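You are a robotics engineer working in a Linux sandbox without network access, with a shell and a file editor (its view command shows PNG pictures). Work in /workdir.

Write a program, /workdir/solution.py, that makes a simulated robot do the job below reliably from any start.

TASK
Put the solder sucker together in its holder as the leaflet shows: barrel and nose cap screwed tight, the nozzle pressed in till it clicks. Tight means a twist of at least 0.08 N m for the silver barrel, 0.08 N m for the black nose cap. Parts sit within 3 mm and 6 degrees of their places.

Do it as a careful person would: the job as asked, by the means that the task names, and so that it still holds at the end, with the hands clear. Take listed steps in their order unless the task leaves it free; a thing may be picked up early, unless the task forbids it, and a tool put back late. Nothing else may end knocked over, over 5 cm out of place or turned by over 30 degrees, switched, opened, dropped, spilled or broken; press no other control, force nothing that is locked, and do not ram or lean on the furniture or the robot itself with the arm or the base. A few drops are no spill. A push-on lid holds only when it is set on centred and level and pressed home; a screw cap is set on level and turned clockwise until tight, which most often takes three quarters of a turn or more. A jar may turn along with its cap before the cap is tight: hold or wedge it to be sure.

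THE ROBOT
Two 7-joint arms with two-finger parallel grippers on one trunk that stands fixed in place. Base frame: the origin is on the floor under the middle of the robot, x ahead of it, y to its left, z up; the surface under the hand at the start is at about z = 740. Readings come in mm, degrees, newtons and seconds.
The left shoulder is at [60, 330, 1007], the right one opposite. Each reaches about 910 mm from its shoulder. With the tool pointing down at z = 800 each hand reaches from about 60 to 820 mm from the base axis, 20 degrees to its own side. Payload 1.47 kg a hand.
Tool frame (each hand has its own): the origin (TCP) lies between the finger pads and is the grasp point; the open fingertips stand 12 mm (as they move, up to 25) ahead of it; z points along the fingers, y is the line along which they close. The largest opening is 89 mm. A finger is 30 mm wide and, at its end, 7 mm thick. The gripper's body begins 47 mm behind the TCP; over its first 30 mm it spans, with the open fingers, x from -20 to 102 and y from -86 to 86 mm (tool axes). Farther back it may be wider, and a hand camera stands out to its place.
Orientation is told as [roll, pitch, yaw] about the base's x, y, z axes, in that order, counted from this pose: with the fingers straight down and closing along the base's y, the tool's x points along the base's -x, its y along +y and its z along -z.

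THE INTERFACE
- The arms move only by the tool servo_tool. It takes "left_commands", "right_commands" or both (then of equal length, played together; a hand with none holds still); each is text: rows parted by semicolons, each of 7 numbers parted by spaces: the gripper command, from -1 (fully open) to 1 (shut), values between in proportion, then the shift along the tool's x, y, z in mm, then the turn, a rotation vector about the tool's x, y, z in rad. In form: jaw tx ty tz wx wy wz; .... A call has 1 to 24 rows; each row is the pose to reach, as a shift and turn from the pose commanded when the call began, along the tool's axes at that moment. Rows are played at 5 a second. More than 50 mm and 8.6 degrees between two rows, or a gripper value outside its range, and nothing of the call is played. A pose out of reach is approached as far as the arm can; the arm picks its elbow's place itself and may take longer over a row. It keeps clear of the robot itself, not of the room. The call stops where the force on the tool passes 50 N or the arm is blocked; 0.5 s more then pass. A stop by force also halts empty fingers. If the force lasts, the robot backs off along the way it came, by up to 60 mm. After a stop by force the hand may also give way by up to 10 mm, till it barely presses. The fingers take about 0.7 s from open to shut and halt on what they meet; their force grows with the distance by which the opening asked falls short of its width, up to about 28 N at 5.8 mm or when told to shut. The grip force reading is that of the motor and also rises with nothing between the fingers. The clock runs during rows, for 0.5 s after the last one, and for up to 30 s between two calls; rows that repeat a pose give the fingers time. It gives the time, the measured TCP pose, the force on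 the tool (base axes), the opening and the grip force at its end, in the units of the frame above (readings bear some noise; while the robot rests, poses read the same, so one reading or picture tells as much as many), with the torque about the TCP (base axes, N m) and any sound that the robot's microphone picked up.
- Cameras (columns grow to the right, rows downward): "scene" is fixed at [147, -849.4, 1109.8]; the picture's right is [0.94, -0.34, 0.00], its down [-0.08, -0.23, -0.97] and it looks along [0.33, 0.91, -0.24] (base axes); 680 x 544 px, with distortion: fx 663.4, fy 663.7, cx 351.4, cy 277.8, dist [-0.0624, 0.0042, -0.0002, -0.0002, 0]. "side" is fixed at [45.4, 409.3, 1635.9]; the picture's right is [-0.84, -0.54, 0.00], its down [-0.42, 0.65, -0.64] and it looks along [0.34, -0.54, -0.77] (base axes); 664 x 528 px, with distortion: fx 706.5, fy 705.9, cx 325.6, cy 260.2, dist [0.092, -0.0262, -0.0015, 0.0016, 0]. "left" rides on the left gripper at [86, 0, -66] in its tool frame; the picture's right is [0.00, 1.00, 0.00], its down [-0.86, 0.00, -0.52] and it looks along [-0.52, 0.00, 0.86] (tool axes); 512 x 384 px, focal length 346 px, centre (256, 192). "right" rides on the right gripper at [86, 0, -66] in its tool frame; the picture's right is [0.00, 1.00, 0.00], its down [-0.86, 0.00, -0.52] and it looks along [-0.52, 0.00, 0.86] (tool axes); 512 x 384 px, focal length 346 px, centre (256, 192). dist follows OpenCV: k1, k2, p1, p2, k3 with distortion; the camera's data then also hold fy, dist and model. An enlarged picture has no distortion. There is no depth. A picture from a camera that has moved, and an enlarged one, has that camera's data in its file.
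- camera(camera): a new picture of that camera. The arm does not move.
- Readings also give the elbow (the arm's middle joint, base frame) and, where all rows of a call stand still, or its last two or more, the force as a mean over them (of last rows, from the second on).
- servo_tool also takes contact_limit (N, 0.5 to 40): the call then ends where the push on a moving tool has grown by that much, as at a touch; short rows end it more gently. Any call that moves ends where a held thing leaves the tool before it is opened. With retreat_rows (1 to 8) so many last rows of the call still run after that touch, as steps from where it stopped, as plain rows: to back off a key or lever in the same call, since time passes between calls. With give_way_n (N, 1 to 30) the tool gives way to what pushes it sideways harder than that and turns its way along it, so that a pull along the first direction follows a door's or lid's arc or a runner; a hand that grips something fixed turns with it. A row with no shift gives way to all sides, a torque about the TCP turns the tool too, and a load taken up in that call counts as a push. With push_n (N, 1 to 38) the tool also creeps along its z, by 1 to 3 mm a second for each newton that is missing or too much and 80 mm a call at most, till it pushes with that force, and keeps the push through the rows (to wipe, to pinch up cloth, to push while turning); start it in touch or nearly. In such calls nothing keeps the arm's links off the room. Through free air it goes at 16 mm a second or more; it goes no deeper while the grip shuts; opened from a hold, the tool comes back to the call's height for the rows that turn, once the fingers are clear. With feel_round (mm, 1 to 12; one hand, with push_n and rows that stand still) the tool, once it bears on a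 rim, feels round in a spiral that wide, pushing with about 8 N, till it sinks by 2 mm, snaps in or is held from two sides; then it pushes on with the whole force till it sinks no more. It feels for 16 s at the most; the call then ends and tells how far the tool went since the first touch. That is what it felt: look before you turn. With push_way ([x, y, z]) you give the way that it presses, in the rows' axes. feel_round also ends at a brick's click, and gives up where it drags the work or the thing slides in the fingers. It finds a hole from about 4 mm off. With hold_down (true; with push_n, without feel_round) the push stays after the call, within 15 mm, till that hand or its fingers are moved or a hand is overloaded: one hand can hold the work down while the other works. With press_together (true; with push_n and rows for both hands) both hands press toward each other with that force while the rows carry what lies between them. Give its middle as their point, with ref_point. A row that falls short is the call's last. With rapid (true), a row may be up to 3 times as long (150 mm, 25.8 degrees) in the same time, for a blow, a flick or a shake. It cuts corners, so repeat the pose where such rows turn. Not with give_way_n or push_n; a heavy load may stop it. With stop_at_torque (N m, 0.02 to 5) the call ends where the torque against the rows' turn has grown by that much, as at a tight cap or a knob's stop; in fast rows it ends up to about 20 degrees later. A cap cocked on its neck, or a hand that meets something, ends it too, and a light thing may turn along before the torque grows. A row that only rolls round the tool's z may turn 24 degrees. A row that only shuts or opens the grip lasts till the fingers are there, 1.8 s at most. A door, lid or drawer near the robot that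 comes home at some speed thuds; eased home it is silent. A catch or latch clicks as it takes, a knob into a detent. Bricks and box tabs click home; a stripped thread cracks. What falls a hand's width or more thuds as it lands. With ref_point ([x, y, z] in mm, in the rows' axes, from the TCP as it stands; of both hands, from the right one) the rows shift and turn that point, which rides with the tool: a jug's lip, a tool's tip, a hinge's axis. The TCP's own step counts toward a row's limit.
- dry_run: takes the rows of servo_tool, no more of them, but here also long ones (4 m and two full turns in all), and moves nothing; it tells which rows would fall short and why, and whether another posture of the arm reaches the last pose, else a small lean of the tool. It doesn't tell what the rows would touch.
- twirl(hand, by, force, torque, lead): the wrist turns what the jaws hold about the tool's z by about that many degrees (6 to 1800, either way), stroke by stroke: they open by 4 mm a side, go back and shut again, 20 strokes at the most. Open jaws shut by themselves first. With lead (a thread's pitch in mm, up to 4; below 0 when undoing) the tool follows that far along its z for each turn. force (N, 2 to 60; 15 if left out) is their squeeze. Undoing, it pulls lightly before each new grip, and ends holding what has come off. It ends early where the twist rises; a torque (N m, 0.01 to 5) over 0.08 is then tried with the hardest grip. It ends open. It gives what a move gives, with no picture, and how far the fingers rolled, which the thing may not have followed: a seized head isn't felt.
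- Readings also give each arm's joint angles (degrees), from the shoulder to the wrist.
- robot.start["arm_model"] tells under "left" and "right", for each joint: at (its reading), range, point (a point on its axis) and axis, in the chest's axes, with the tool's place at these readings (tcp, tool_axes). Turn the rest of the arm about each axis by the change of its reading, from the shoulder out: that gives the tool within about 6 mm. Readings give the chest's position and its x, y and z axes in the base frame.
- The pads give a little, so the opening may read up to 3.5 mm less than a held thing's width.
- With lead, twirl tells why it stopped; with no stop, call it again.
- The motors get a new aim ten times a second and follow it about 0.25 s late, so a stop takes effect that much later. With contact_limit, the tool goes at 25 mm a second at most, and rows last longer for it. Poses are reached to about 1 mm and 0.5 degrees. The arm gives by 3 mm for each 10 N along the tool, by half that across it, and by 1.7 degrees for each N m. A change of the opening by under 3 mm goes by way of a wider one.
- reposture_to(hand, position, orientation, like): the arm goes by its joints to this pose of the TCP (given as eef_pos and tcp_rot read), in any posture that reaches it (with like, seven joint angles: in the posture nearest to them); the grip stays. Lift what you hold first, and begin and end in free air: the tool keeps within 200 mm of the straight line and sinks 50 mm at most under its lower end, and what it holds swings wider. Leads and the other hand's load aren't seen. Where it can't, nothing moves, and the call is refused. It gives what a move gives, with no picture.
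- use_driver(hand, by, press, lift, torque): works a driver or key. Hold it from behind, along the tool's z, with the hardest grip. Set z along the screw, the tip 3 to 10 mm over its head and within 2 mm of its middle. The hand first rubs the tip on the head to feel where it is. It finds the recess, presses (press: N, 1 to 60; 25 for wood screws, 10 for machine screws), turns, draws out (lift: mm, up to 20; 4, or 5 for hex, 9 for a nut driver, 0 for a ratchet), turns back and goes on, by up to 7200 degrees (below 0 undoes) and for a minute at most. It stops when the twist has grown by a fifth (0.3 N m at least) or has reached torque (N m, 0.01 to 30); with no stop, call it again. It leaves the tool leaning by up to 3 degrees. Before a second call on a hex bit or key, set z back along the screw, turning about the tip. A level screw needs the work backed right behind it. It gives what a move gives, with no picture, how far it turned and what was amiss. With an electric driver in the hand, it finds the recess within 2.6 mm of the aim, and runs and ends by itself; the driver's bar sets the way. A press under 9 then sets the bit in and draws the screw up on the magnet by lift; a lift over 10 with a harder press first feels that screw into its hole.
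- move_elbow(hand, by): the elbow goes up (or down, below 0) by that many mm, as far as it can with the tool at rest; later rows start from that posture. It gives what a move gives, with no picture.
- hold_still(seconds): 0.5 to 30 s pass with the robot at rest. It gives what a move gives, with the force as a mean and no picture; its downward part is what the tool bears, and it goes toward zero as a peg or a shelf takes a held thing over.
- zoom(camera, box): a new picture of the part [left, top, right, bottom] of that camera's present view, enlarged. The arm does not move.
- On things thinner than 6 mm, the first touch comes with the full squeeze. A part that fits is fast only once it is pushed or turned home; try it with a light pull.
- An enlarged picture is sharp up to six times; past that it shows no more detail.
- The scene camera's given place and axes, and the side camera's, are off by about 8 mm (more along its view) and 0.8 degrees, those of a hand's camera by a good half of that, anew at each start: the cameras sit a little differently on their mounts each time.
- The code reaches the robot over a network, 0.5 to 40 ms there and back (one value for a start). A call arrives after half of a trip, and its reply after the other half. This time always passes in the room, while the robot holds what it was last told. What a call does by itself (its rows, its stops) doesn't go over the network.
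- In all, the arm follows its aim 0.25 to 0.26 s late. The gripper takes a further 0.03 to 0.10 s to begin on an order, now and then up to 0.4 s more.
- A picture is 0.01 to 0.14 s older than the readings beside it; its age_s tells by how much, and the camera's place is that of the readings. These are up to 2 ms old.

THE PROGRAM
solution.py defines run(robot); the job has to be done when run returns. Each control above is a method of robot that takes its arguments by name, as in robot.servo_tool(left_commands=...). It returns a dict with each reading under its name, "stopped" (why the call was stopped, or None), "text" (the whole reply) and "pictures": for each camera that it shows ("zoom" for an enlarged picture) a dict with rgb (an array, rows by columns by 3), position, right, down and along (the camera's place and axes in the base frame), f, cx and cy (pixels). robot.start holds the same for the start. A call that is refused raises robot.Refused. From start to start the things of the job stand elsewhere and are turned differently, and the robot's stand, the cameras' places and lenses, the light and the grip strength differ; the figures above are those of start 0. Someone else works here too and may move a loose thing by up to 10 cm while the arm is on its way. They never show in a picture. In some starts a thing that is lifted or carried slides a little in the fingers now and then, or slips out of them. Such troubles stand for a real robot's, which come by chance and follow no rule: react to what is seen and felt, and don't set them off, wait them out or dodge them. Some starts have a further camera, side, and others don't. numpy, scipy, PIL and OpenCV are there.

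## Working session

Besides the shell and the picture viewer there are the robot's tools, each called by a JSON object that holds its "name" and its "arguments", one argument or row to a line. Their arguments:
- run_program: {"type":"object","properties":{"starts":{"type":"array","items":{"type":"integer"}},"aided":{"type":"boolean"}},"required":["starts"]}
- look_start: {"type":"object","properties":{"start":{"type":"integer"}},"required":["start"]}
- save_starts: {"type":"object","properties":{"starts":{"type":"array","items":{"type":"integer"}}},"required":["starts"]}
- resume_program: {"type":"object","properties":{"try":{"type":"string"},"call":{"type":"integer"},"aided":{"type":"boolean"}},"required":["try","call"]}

Start 0 reads:
t: 0.0
left_eef_pos: [440.7, 229.4, 1006.2]
left_tcp_rot: [0.0, 0.0, 0.0]
left_contact_force: [0.8, 0.0, -0.4]
left_wrist_torque: [0.01, 0.0, 0.04]
left_finger_gap: 88.6
left_grasp_force: 0.0
left_joint angles: [77.1, -28.6, -52.5, 125.8, -23.3, 73.9, -144.9]
left_elbow: [76.0, 451.0, 1279.3]
right_eef_pos: [429.8, -171.6, 1005.2]
right_tcp_rot: [0.0, 0.0, 0.0]
right_contact_force: [-0.1, 0.4, -0.7]
right_wrist_torque: [-0.01, 0.01, -0.01]
right_finger_gap: 88.8
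right_grasp_force: 0.0
right_joint angles: [82.5, -24.4, -51.2, 124.8, -19.8, 72.2, -139.8]
right_elbow: [88.1, -424.9, 1285.4]
chest position: [0.1, -0.0, 1006.9]
chest axes: [[1.0, 0.0004, 0.0], [-0.0004, 1.0, 0.0], [0.0, 0.0, 1.0]]
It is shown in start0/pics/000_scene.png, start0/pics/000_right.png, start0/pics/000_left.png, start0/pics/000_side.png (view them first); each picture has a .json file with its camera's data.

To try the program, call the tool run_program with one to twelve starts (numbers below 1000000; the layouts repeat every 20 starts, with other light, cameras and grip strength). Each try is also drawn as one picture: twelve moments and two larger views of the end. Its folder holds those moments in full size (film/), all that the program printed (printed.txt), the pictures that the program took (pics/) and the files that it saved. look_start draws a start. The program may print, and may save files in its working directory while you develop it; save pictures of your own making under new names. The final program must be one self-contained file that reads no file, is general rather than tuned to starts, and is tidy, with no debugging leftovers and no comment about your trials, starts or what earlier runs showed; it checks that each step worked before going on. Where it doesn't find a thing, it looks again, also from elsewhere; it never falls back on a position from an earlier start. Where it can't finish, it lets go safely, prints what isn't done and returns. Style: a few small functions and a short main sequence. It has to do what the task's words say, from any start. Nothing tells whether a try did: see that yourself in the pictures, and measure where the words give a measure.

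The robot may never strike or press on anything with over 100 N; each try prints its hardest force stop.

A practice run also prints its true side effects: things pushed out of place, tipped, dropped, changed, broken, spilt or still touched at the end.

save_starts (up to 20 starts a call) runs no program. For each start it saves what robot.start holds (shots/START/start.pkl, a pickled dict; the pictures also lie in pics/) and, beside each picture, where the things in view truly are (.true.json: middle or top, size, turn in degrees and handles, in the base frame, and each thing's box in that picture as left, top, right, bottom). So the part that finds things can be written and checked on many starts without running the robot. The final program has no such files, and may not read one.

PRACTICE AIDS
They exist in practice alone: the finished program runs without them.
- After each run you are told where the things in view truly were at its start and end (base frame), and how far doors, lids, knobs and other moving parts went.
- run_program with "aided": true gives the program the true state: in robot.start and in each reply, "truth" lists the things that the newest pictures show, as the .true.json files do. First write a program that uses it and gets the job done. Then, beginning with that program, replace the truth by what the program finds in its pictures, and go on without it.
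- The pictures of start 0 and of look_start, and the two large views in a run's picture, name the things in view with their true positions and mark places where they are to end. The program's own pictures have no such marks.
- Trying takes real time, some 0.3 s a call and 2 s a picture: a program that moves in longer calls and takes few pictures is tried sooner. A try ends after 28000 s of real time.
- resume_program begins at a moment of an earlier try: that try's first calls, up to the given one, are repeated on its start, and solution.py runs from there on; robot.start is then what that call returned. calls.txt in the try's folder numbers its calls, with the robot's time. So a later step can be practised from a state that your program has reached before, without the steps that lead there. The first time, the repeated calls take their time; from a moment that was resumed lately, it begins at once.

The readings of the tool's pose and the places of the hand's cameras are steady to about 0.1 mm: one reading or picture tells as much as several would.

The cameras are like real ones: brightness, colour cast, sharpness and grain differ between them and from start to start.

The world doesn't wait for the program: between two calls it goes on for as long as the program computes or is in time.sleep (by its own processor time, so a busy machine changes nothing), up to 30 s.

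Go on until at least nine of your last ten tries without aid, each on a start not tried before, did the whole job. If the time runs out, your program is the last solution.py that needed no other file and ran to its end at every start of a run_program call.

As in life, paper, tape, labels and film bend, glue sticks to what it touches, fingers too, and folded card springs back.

```bash
cd /workdir; ls -laR . | head -50; for f in start0/pics/*.json; do echo $f; cat $f; echo; done; nproc; free -g
```

```text
.:
total 16
drwxr-xr-x  4 agent agent 4096 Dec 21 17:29 .
drwxr-xr-x 22 root  root  4096 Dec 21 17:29 ..
drwxr-xr-x  2 agent agent 4096 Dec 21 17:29 pics
drwxr-xr-x  3 agent agent 4096 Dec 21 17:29 start0

./pics:
total 8
drwxr-xr-x 2 agent agent 4096 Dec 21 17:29 .
drwxr-xr-x 4 agent agent 4096 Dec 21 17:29 ..

./start0:
total 12
drwxr-xr-x 3 agent agent 4096 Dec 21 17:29 .
drwxr-xr-x 4 agent agent 4096 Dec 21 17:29 ..
drwxr-xr-x 2 agent agent 4096 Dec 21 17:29 pics

./start0/pics:
total 1392
drwxr-xr-x 2 agent agent   4096 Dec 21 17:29 .
drwxr-xr-x 3 agent agent   4096 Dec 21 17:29 ..
-rw-r--r-- 1 agent agent    190 Jan  1  1970 000_left.json
-rw-r--r-- 1 agent agent 212911 Jan  1  1970 000_left.png
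-rw-r--r-- 1 agent agent    195 Jan  1  1970 000_right.json
-rw-r--r-- 1 agent agent 238219 Jan  1  1970 000_right.png
-rw-r--r-- 1 agent agent    277 Jan  1  1970 000_scene.json
-rw-r--r-- 1 agent agent 486024 Jan  1  1970 000_scene.png
-rw-r--r-- 1 agent agent    272 Jan  1  1970 000_side.json
-rw-r--r-- 1 agent agent 457441 Jan  1  1970 000_side.png
start0/pics/000_left.json
{"position": [354.8, 229.4, 1072.2], "right": [-0.0018, 1.0, 0.0], "down": [0.8563, 0.0016, 0.5164], "along": [0.5164, 0.0009, -0.8563], "f": 345.8, "cx": 256.0, "cy": 192.0, "age_s": 0.033}
start0/pics/000_right.json
{"position": [342.7, -172.3, 1072.6], "right": [-0.0018, 1.0, -0.0003], "down": [0.8563, 0.0017, 0.5167], "along": [0.5167, 0.0006, -0.8563], "f": 345.8, "cx": 256.0, "cy": 192.0, "age_s": 0.015}
start0/pics/000_scene.json
{"position": [147.0, -849.4, 1109.8], "right": [0.9388, -0.3444, 0.0], "down": [-0.0834, -0.2274, -0.9702], "along": [0.3341, 0.9109, -0.2422], "f": 663.4, "cx": 351.4, "cy": 277.8, "fy": 663.7, "dist": [-0.0624, 0.0042, -0.0002, -0.0002, 0], "model": "radial", "age_s": 0.021}
start0/pics/000_side.json
{"position": [45.4, 409.3, 1635.9], "right": [-0.8412, -0.5407, 0.0], "down": [-0.4172, 0.649, -0.6363], "along": [0.344, -0.5352, -0.7715], "f": 706.5, "cx": 325.6, "cy": 260.2, "fy": 705.9, "dist": [0.092, -0.0262, -0.0015, 0.0016, 0], "model": "radial", "age_s": 0.032}
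2
               total        used        free      shared  buff/cache   available
Mem:               3           0           3           0           0           3
Swap:              0           0           0
```

View /workdir/start0/pics/000_scene.png

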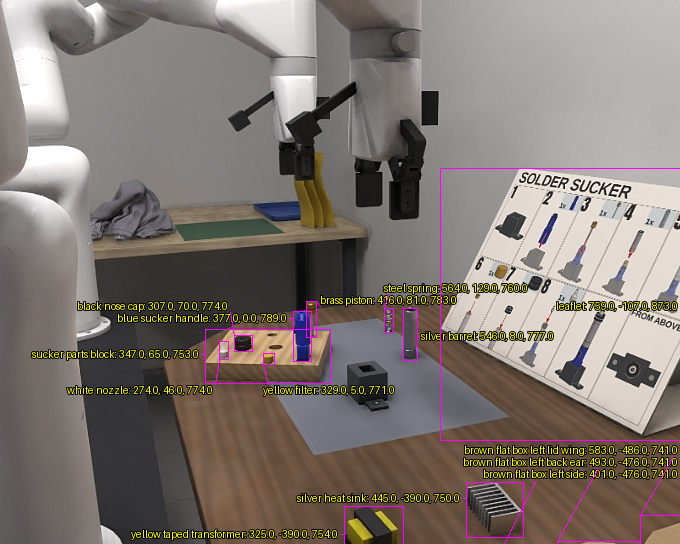

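View /workdir/start0/pics/000_right.png

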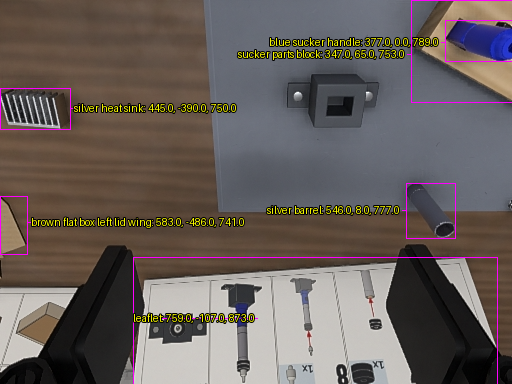

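View /workdir/start0/pics/000_left.png

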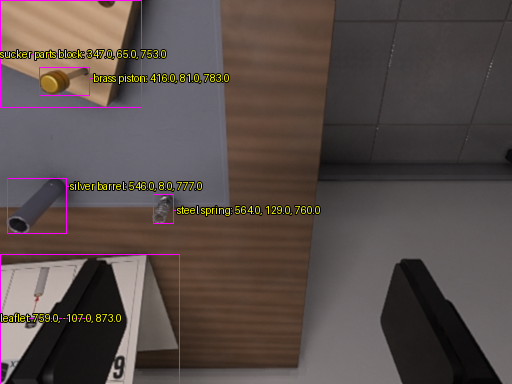

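View /workdir/start0/pics/000_side.png

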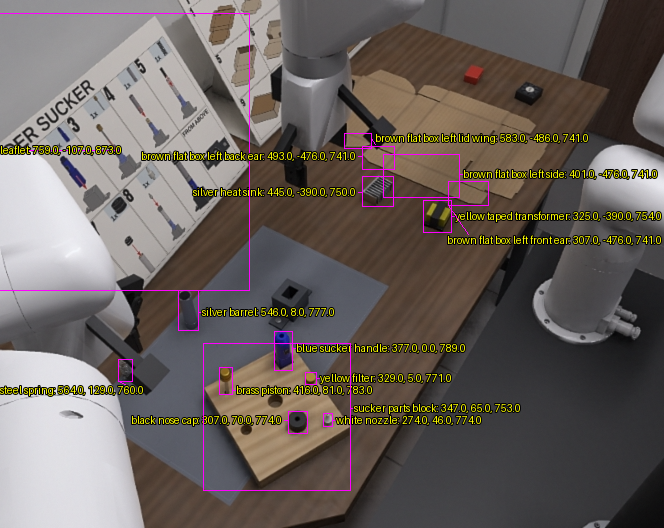

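{"name": "save_starts", "arguments": {
  "starts": [0,1,2,3,4,5,6,7,8,9,10,11,12,13,14,15,16,17,18,19]
}}

```text
shots/0: start.pkl, pics/000_scene.true.json, pics/000_right.true.json, pics/000_left.true.json, pics/000_side.true.json
shots/1: start.pkl, pics/000_scene.true.json, pics/000_right.true.json, pics/000_left.true.json, pics/000_side.true.json
shots/2: start.pkl, pics/000_scene.true.json, pics/000_right.true.json, pics/000_left.true.json, pics/000_side.true.json
shots/3: start.pkl, pics/000_scene.true.json, pics/000_right.true.json, pics/000_left.true.json, pics/000_side.true.json
shots/4: start.pkl, pics/000_scene.true.json, pics/000_right.true.json, pics/000_left.true.json, pics/000_side.true.json
shots/5: start.pkl, pics/000_scene.true.json, pics/000_right.true.json, pics/000_left.true.json, pics/000_side.true.json
shots/6: start.pkl, pics/000_scene.true.json, pics/000_right.true.json, pics/000_left.true.json, pics/000_side.true.json
shots/7: start.pkl, pics/000_scene.true.json, pics/000_right.true.json, pics/000_left.true.json, pics/000_side.true.json
shots/8: start.pkl, pics/000_scene.true.json, pics/000_right.true.json, pics/000_left.true.json, pics/000_side.true.json
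shots/9: start.pkl, pics/000_scene.true.json, pics/000_right.true.json, pics/000_left.true.json, pics/000_side.true.json
shots/10: start.pkl, pics/000_scene.true.json, pics/000_right.true.json, pics/000_left.true.json, pics/000_side.true.json
shots/11: start.pkl, pics/000_scene.true.json, pics/000_right.true.json, pics/000_left.true.json, pics/000_side.true.json
shots/12: start.pkl, pics/000_scene.true.json, pics/000_right.true.json, pics/000_left.true.json, pics/000_side.true.json
shots/13: start.pkl, pics/000_scene.true.json, pics/000_right.true.json, pics/000_left.true.json, pics/000_side.true.json
shots/14: start.pkl, pics/000_scene.true.json, pics/000_right.true.json, pics/000_left.true.json, pics/000_side.true.json
shots/15: start.pkl, pics/000_scene.true.json, pics/000_right.true.json, pics/000_left.true.json, pics/000_side.true.json
shots/16: start.pkl, pics/000_scene.true.json, pics/000_right.true.json, pics/000_left.true.json, pics/000_side.true.json
shots/17: start.pkl, pics/000_scene.true.json, pics/000_right.true.json, pics/000_left.true.json, pics/000_side.true.json
shots/18: start.pkl, pics/000_scene.true.json, pics/000_right.true.json, pics/000_left.true.json, pics/000_side.true.json
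shots/19: start.pkl, pics/000_scene.true.json, pics/000_right.true.json, pics/000_left.true.json, pics/000_side.true.json
```

```bash
cd /workdir; ls -R shots/0 shots/1; cat shots/0/pics/000_side.true.json; echo; python3 -c "
import pickle
s=pickle.load(open('shots/0/start.pkl','rb'))
for k,v in s.items():
    if k=='pictures':
        for c,p in v.items(): print(c,{a:(b if a!='rgb' else b.shape) for a,b in p.items()})
    else: print(k,':',v)
"; python3 -c "import cv2,scipy,numpy,sys;print(cv2.__version__,scipy.__version__,numpy.__version__,sys.version)"; pip list 2>/dev/null
```

```text
shots/0:
pics
start.pkl

shots/0/pics:
000_left.json
000_left.png
000_left.true.json
000_right.json
000_right.png
000_right.true.json
000_scene.json
000_scene.png
000_scene.true.json
000_side.json
000_side.png
000_side.true.json

shots/1:
pics
start.pkl

shots/1/pics:
000_left.json
000_left.png
000_left.true.json
000_right.json
000_right.png
000_right.true.json
000_scene.json
000_scene.png
000_scene.true.json
000_side.json
000_side.png
000_side.true.json
{"time_s": 0.0, "things": [{"name": "blue sucker handle", "centre": [377.0, 0.0, 789.0], "size": [21.0, 24.0, 88.0], "yaw": -115.0, "tilt": 0, "foot_top_z": [745.0, 833.0], "box": [274, 331, 292, 370]}, {"name": "brass piston", "centre": [416.0, 81.0, 783.0], "size": [15.0, 15.0, 76.0], "yaw": -115.0, "tilt": 2, "foot_top_z": [745.0, 821.0], "box": [219, 367, 232, 394]}, {"name": "steel spring", "centre": [564.0, 129.0, 760.0], "size": [14.0, 14.0, 40.0], "yaw": -52.0, "tilt": 0, "foot_top_z": [740.0, 780.0], "box": [118, 359, 132, 381]}, {"name": "yellow filter", "centre": [329.0, 5.0, 771.0], "size": [15.0, 15.0, 10.0], "yaw": 112.0, "tilt": 0, "foot_top_z": [766.0, 776.0], "box": [305, 372, 316, 384]}, {"name": "silver barrel", "centre":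 [546.0, 8.0, 777.0], "size": [19.0, 19.0, 75.0], "yaw": -5.0, "tilt": 0, "foot_top_z": [740.0, 815.0], "box": [178, 290, 198, 330]}, {"name": "black nose cap", "centre": [307.0, 70.0, 774.0], "size": [25.0, 25.0, 16.0], "yaw": -177.0, "tilt": 0, "foot_top_z": [766.0, 782.0], "box": [288, 411, 307, 433]}, {"name": "white nozzle", "centre": [274.0, 46.0, 774.0], "size": [12.0, 12.0, 28.0], "yaw": -115.0, "tilt": 0, "foot_top_z": [760.0, 788.0], "box": [323, 413, 332, 426]}, {"name": "sucker parts block", "centre": [347.0, 65.0, 753.0], "size": [140.0, 160.0, 26.0], "yaw": -115.0, "tilt": 0, "foot_top_z": [740.0, 766.0], "box": [203, 343, 350, 490]}, {"name": "silver heat sink", "centre": [445.0, -390.0, 750.0], "size": [50.0, 30.0, 20.0], "yaw": -95.0, "tilt": 0, "foot_top_z": [740.0, 760.0], "box": [362, 176, 393, 206]}, {"name": "yellow taped transformer", "centre": [325.0, -390.0, 754.0], "size": [42.0, 35.0, 28.0], "yaw": -84.0, "tilt": 0, "foot_top_z": [740.0, 768.0], "box": [423, 200, 451, 232]}, {"name": "leaflet", "centre": [759.0, -107.0, 873.0], "size": [420.0, 193.0, 265.0], "yaw": -85.0, "tilt": 0, "foot_top_z": [740.0, 1005.0], "box": [-11, 13, 249, 290]}, {"name": "brown flat box left side", "centre": [401.0, -476.0, 741.0], "moves": "turns", "axis": [1.0, 0.0, 0.0], "pivot": [401.0, -498.0, 741.0], "now": 0.0, "shut_open": [90.0, 0.0], "box": [383, 154, 459, 197]}, {"name": "brown flat box left back ear", "centre": [493.0, -476.0, 741.0], "handles": [[512.0, -485.0, 741.0]], "moves": "turns", "axis": [0.0, -1.0, 0.0], "pivot": [467.0, -475.0, 741.0], "now": 0.0, "shut_open": [90.0, 0.0], "box": [362, 146, 394, 169]}, {"name": "brown flat box left front ear", "centre": [307.0, -476.0, 741.0], "handles": [[285.0, -485.0, 741.0]], "moves": "turns", "axis": [0.0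, 1.0, 0.0], "pivot": [336.0, -475.0, 741.0], "now": -0.0, "shut_open": [90.0, 0.0], "box": [448, 181, 488, 205]}, {"name": "brown flat box left lid wing", "centre": [583.0, -486.0, 741.0], "handles": [[593.0, -474.0, 741.0]], "moves": "turns", "axis": [1.0, 0.0, 0.0], "pivot": [580.0, -503.0, 741.0], "now": 0.0, "shut_open": [90.0, 0.0], "box": [344, 133, 371, 148]}]}
stopped : None
text : t: 0.0
left_eef_pos: [440.7, 229.4, 1006.2]
left_tcp_rot: [0.0, 0.0, 0.0]
left_contact_force: [0.8, 0.0, -0.4]
left_wrist_torque: [0.01, 0.0, 0.04]
left_finger_gap: 88.6
left_grasp_force: 0.0
left_joint angles: [77.1, -28.6, -52.5, 125.8, -23.3, 73.9, -144.9]
left_elbow: [76.0, 451.0, 1279.3]
right_eef_pos: [429.8, -171.6, 1005.2]
right_tcp_rot: [0.0, 0.0, 0.0]
right_contact_force: [-0.1, 0.4, -0.7]
right_wrist_torque: [-0.01, 0.01, -0.01]
right_finger_gap: 88.8
right_grasp_force: 0.0
right_joint angles: [82.5, -24.4, -51.2, 124.8, -19.8, 72.2, -139.8]
right_elbow: [88.1, -424.9, 1285.4]
chest position: [0.1, -0.0, 1006.9]
chest axes: [[1.0, 0.0004, 0.0], [-0.0004, 1.0, 0.0], [0.0, 0.0, 1.0]]
t : 0.0
left_eef_pos : [440.7, 229.4, 1006.2]
left_tcp_rot : [0.0, 0.0, 0.0]
left_contact_force : [0.8, 0.0, -0.4]
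left_wrist_torque : [0.01, 0.0, 0.04]
left_finger_gap : 88.6
left_grasp_force : 0.0
left_joint angles : [77.1, -28.6, -52.5, 125.8, -23.3, 73.9, -144.9]
left_elbow : [76.0, 451.0, 1279.3]
right_eef_pos : [429.8, -171.6, 1005.2]
right_tcp_rot : [0.0, 0.0, 0.0]
right_contact_force : [-0.1, 0.4, -0.7]
right_wrist_torque : [-0.01, 0.01, -0.01]
right_finger_gap : 88.8
right_grasp_force : 0.0
right_joint angles : [82.5, -24.4, -51.2, 124.8, -19.8, 72.2, -139.8]
right_elbow : [88.1, -424.9, 1285.4]
chest position : [0.1, -0.0, 1006.9]
chest axes : [[1.0, 0.0004, 0.0], [-0.0004, 1.0, 0.0], [0.0, 0.0, 1.0]]
scene {'position': array([ 147. , -849.4, 1109.8]), 'right': array([ 0.9388, -0.3444,  0.    ]), 'down': array([-0.0834, -0.2274, -0.9702]), 'along': array([ 0.3341,  0.9109, -0.2422]), 'f': 663.4, 'cx': 351.4, 'cy': 277.8, 'fy': 663.7, 'dist': array([-0.0624,  0.0042, -0.0002, -0.0002,  0.    ]), 'model': 'radial', 'age_s': 0.021, 'rgb': (544, 680, 3)}
right {'position': array([ 342.7, -172.3, 1072.6]), 'right': array([-1.8e-03,  1.0e+00, -3.0e-04]), 'down': array([0.8563, 0.0017, 0.5167]), 'along': array([ 5.167e-01,  6.000e-04, -8.563e-01]), 'f': 345.8, 'cx': 256.0, 'cy': 192.0, 'age_s': 0.015, 'rgb': (384, 512, 3)}
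left {'position': array([ 354.8,  229.4, 1072.2]), 'right': array([-0.0018,  1.    ,  0.    ]), 'down': array([0.8563, 0.0016, 0.5164]), 'along': array([ 0.5164,  0.0009, -0.8563]), 'f': 345.8, 'cx': 256.0, 'cy': 192.0, 'age_s': 0.033, 'rgb': (384, 512, 3)}
side {'position': array([  45.4,  409.3, 1635.9]), 'right': array([-0.8412, -0.5407,  0.    ]), 'down': array([-0.4172,  0.649 , -0.6363]), 'along': array([ 0.344 , -0.5352, -0.7715]), 'f': 706.5, 'cx': 325.6, 'cy': 260.2, 'fy': 705.9, 'dist': array([ 0.092 , -0.0262, -0.0015,  0.0016,  0.    ]), 'model': 'radial', 'age_s': 0.032, 'rgb': (528, 664, 3)}
arm_model : {'left': {'at': [77.13, -28.57, -52.47, 125.8, -23.26, 73.89, -144.87], 'range': [[-175.0, 175.0], [-116.0, 118.0], [-175.0, 175.0], [-3.0, 181.0], [-175.0, 175.0], [-95.0, 178.0], [-175.0, 175.0]], 'point': [[60.0, 330.0, 0.0], [60.0, 330.0, 0.0], [28.8, 466.6, 257.3], [75.6, 448.5, 272.6], [378.6, 272.9, 246.0], [378.6, 272.9, 246.0], [440.8, 229.2, 149.0]], 'axis': [[0.0, 0.0, -1.0], [0.9749, 0.2228, 0.0], [0.1066, -0.4662, -0.8782], [0.4387, 0.8147, -0.3792], [-0.786, 0.5524, 0.2774], [0.575, 0.8181, 0.0002], [-0.0001, -0.0001, 1.0]], 'slides': [False, False, False, False, False, False, False], 'tcp': [440.8, 229.3, -0.8], 'tool_axes': [[-1.0, -0.0004, -0.0001], [-0.0004, 1.0, 0.0001], [0.0001, 0.0001, -1.0]]}, 'right': {'at': [82.48, -24.43, -51.21, 124.76, -19.81, 72.16, -139.8], 'range': [[-175.0, 175.0], [-116.0, 118.0], [-175.0, 175.0], [-3.0, 181.0], [-175.0, 175.0], [-95.0, 178.0], [-175.0, 175.0]], 'point': [[60.0, -330.0, 0.0], [60.0, -330.0, 0.0], [44.1, -450.2, 266.8], [88.6, -425.8, 280.4], [371.6, -220.9, 244.9], [371.6, -220.9, 244.9], [429.7, -171.9, 147.9]], 'axis': [[0.0, 0.0, 1.0], [-0.9914, 0.1308, 0.0], [-0.0541, -0.4101, 0.9104], [-0.5283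, 0.7855, 0.3224], [0.727, 0.6146, -0.3062], [-0.6457, 0.7636, -0.0002], [0.0003, -0.0001, -1.0]], 'slides': [False, False, False, False, False, False, False], 'tcp': [429.7, -171.9, -1.9], 'tool_axes': [[-1.0, -0.0004, -0.0003], [-0.0004, 1.0, -0.0001], [0.0003, -0.0001, -1.0]]}}
4.12.0 1.16.1 2.3.5 3.13.15 (main, Aug  5 2026, 12:25:43) [GCC 15.3.0]
```

```bash
cd /workdir; mkdir -p dev; cat > dev/truth.py <<'E'
import json,glob,pickle
def truth(i):
    d={}
    for f in glob.glob(f'/workdir/shots/{i}/pics/*.true.json'):
        for t in json.load(open(f))['things']: d[t['name']]=t
    return d
def start(i): return pickle.load(open(f'/workdir/shots/{i}/start.pkl','rb'))
if __name__=='__main__':
    for i in range(20):
        d=truth(i); s=start(i)
        print('==',i,s['left_eef_pos'],s['right_eef_pos'],s['left_tcp_rot'],s['right_tcp_rot'],s['chest position'],s['chest axes'][0],s['scene']['position'],s['side']['position'] if 'side' in s else None)
        for k,t in d.items():
            if 'size' in t: print('   ',k,t['centre'],t['size'],t['yaw'],t['tilt'],t['foot_top_z'])
E
python3 dev/truth.py
```

```text
Traceback (most recent call last):
  File "/workdir/dev/truth.py", line 11, in <module>
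    print('==',i,s['left_eef_pos'],s['right_eef_pos'],s['left_tcp_rot'],s['right_tcp_rot'],s['chest position'],s['chest axes'][0],s['scene']['position'],s['side']['position'] if 'side' in s else None)
                                                                                                                                  ~^^^^^^^^^
KeyError: 'scene'
```

```bash
cd /workdir; python3 -c "
import sys; sys.path.insert(0,'dev')
from truth import *
import numpy as np, cv2
for name,rng in (('a',range(0,9)),('b',range(9,20))):
    ims=[start(i)['scene']['rgb'] for i in rng]
    ims=[cv2.resize(im,(640,512)) for im in ims]
    for im,i in zip(ims,rng): cv2.putText(im,str(i),(10,30),0,1,(255,0,0),2)
    while len(ims)%3: ims.append(ims[0]*0)
    m=np.vstack([np.hstack(ims[j:j+3]) for j in range(0,len(ims),3)])
    cv2.imwrite(f'dev/scene_{name}.jpg',m[...,::-1])
"
```

```text
Traceback (most recent call last):
  File "<string>", line 6, in <module>
    ims=[start(i)['scene']['rgb'] for i in rng]
         ~~~~~~~~^^^^^^^^^
KeyError: 'scene'
```

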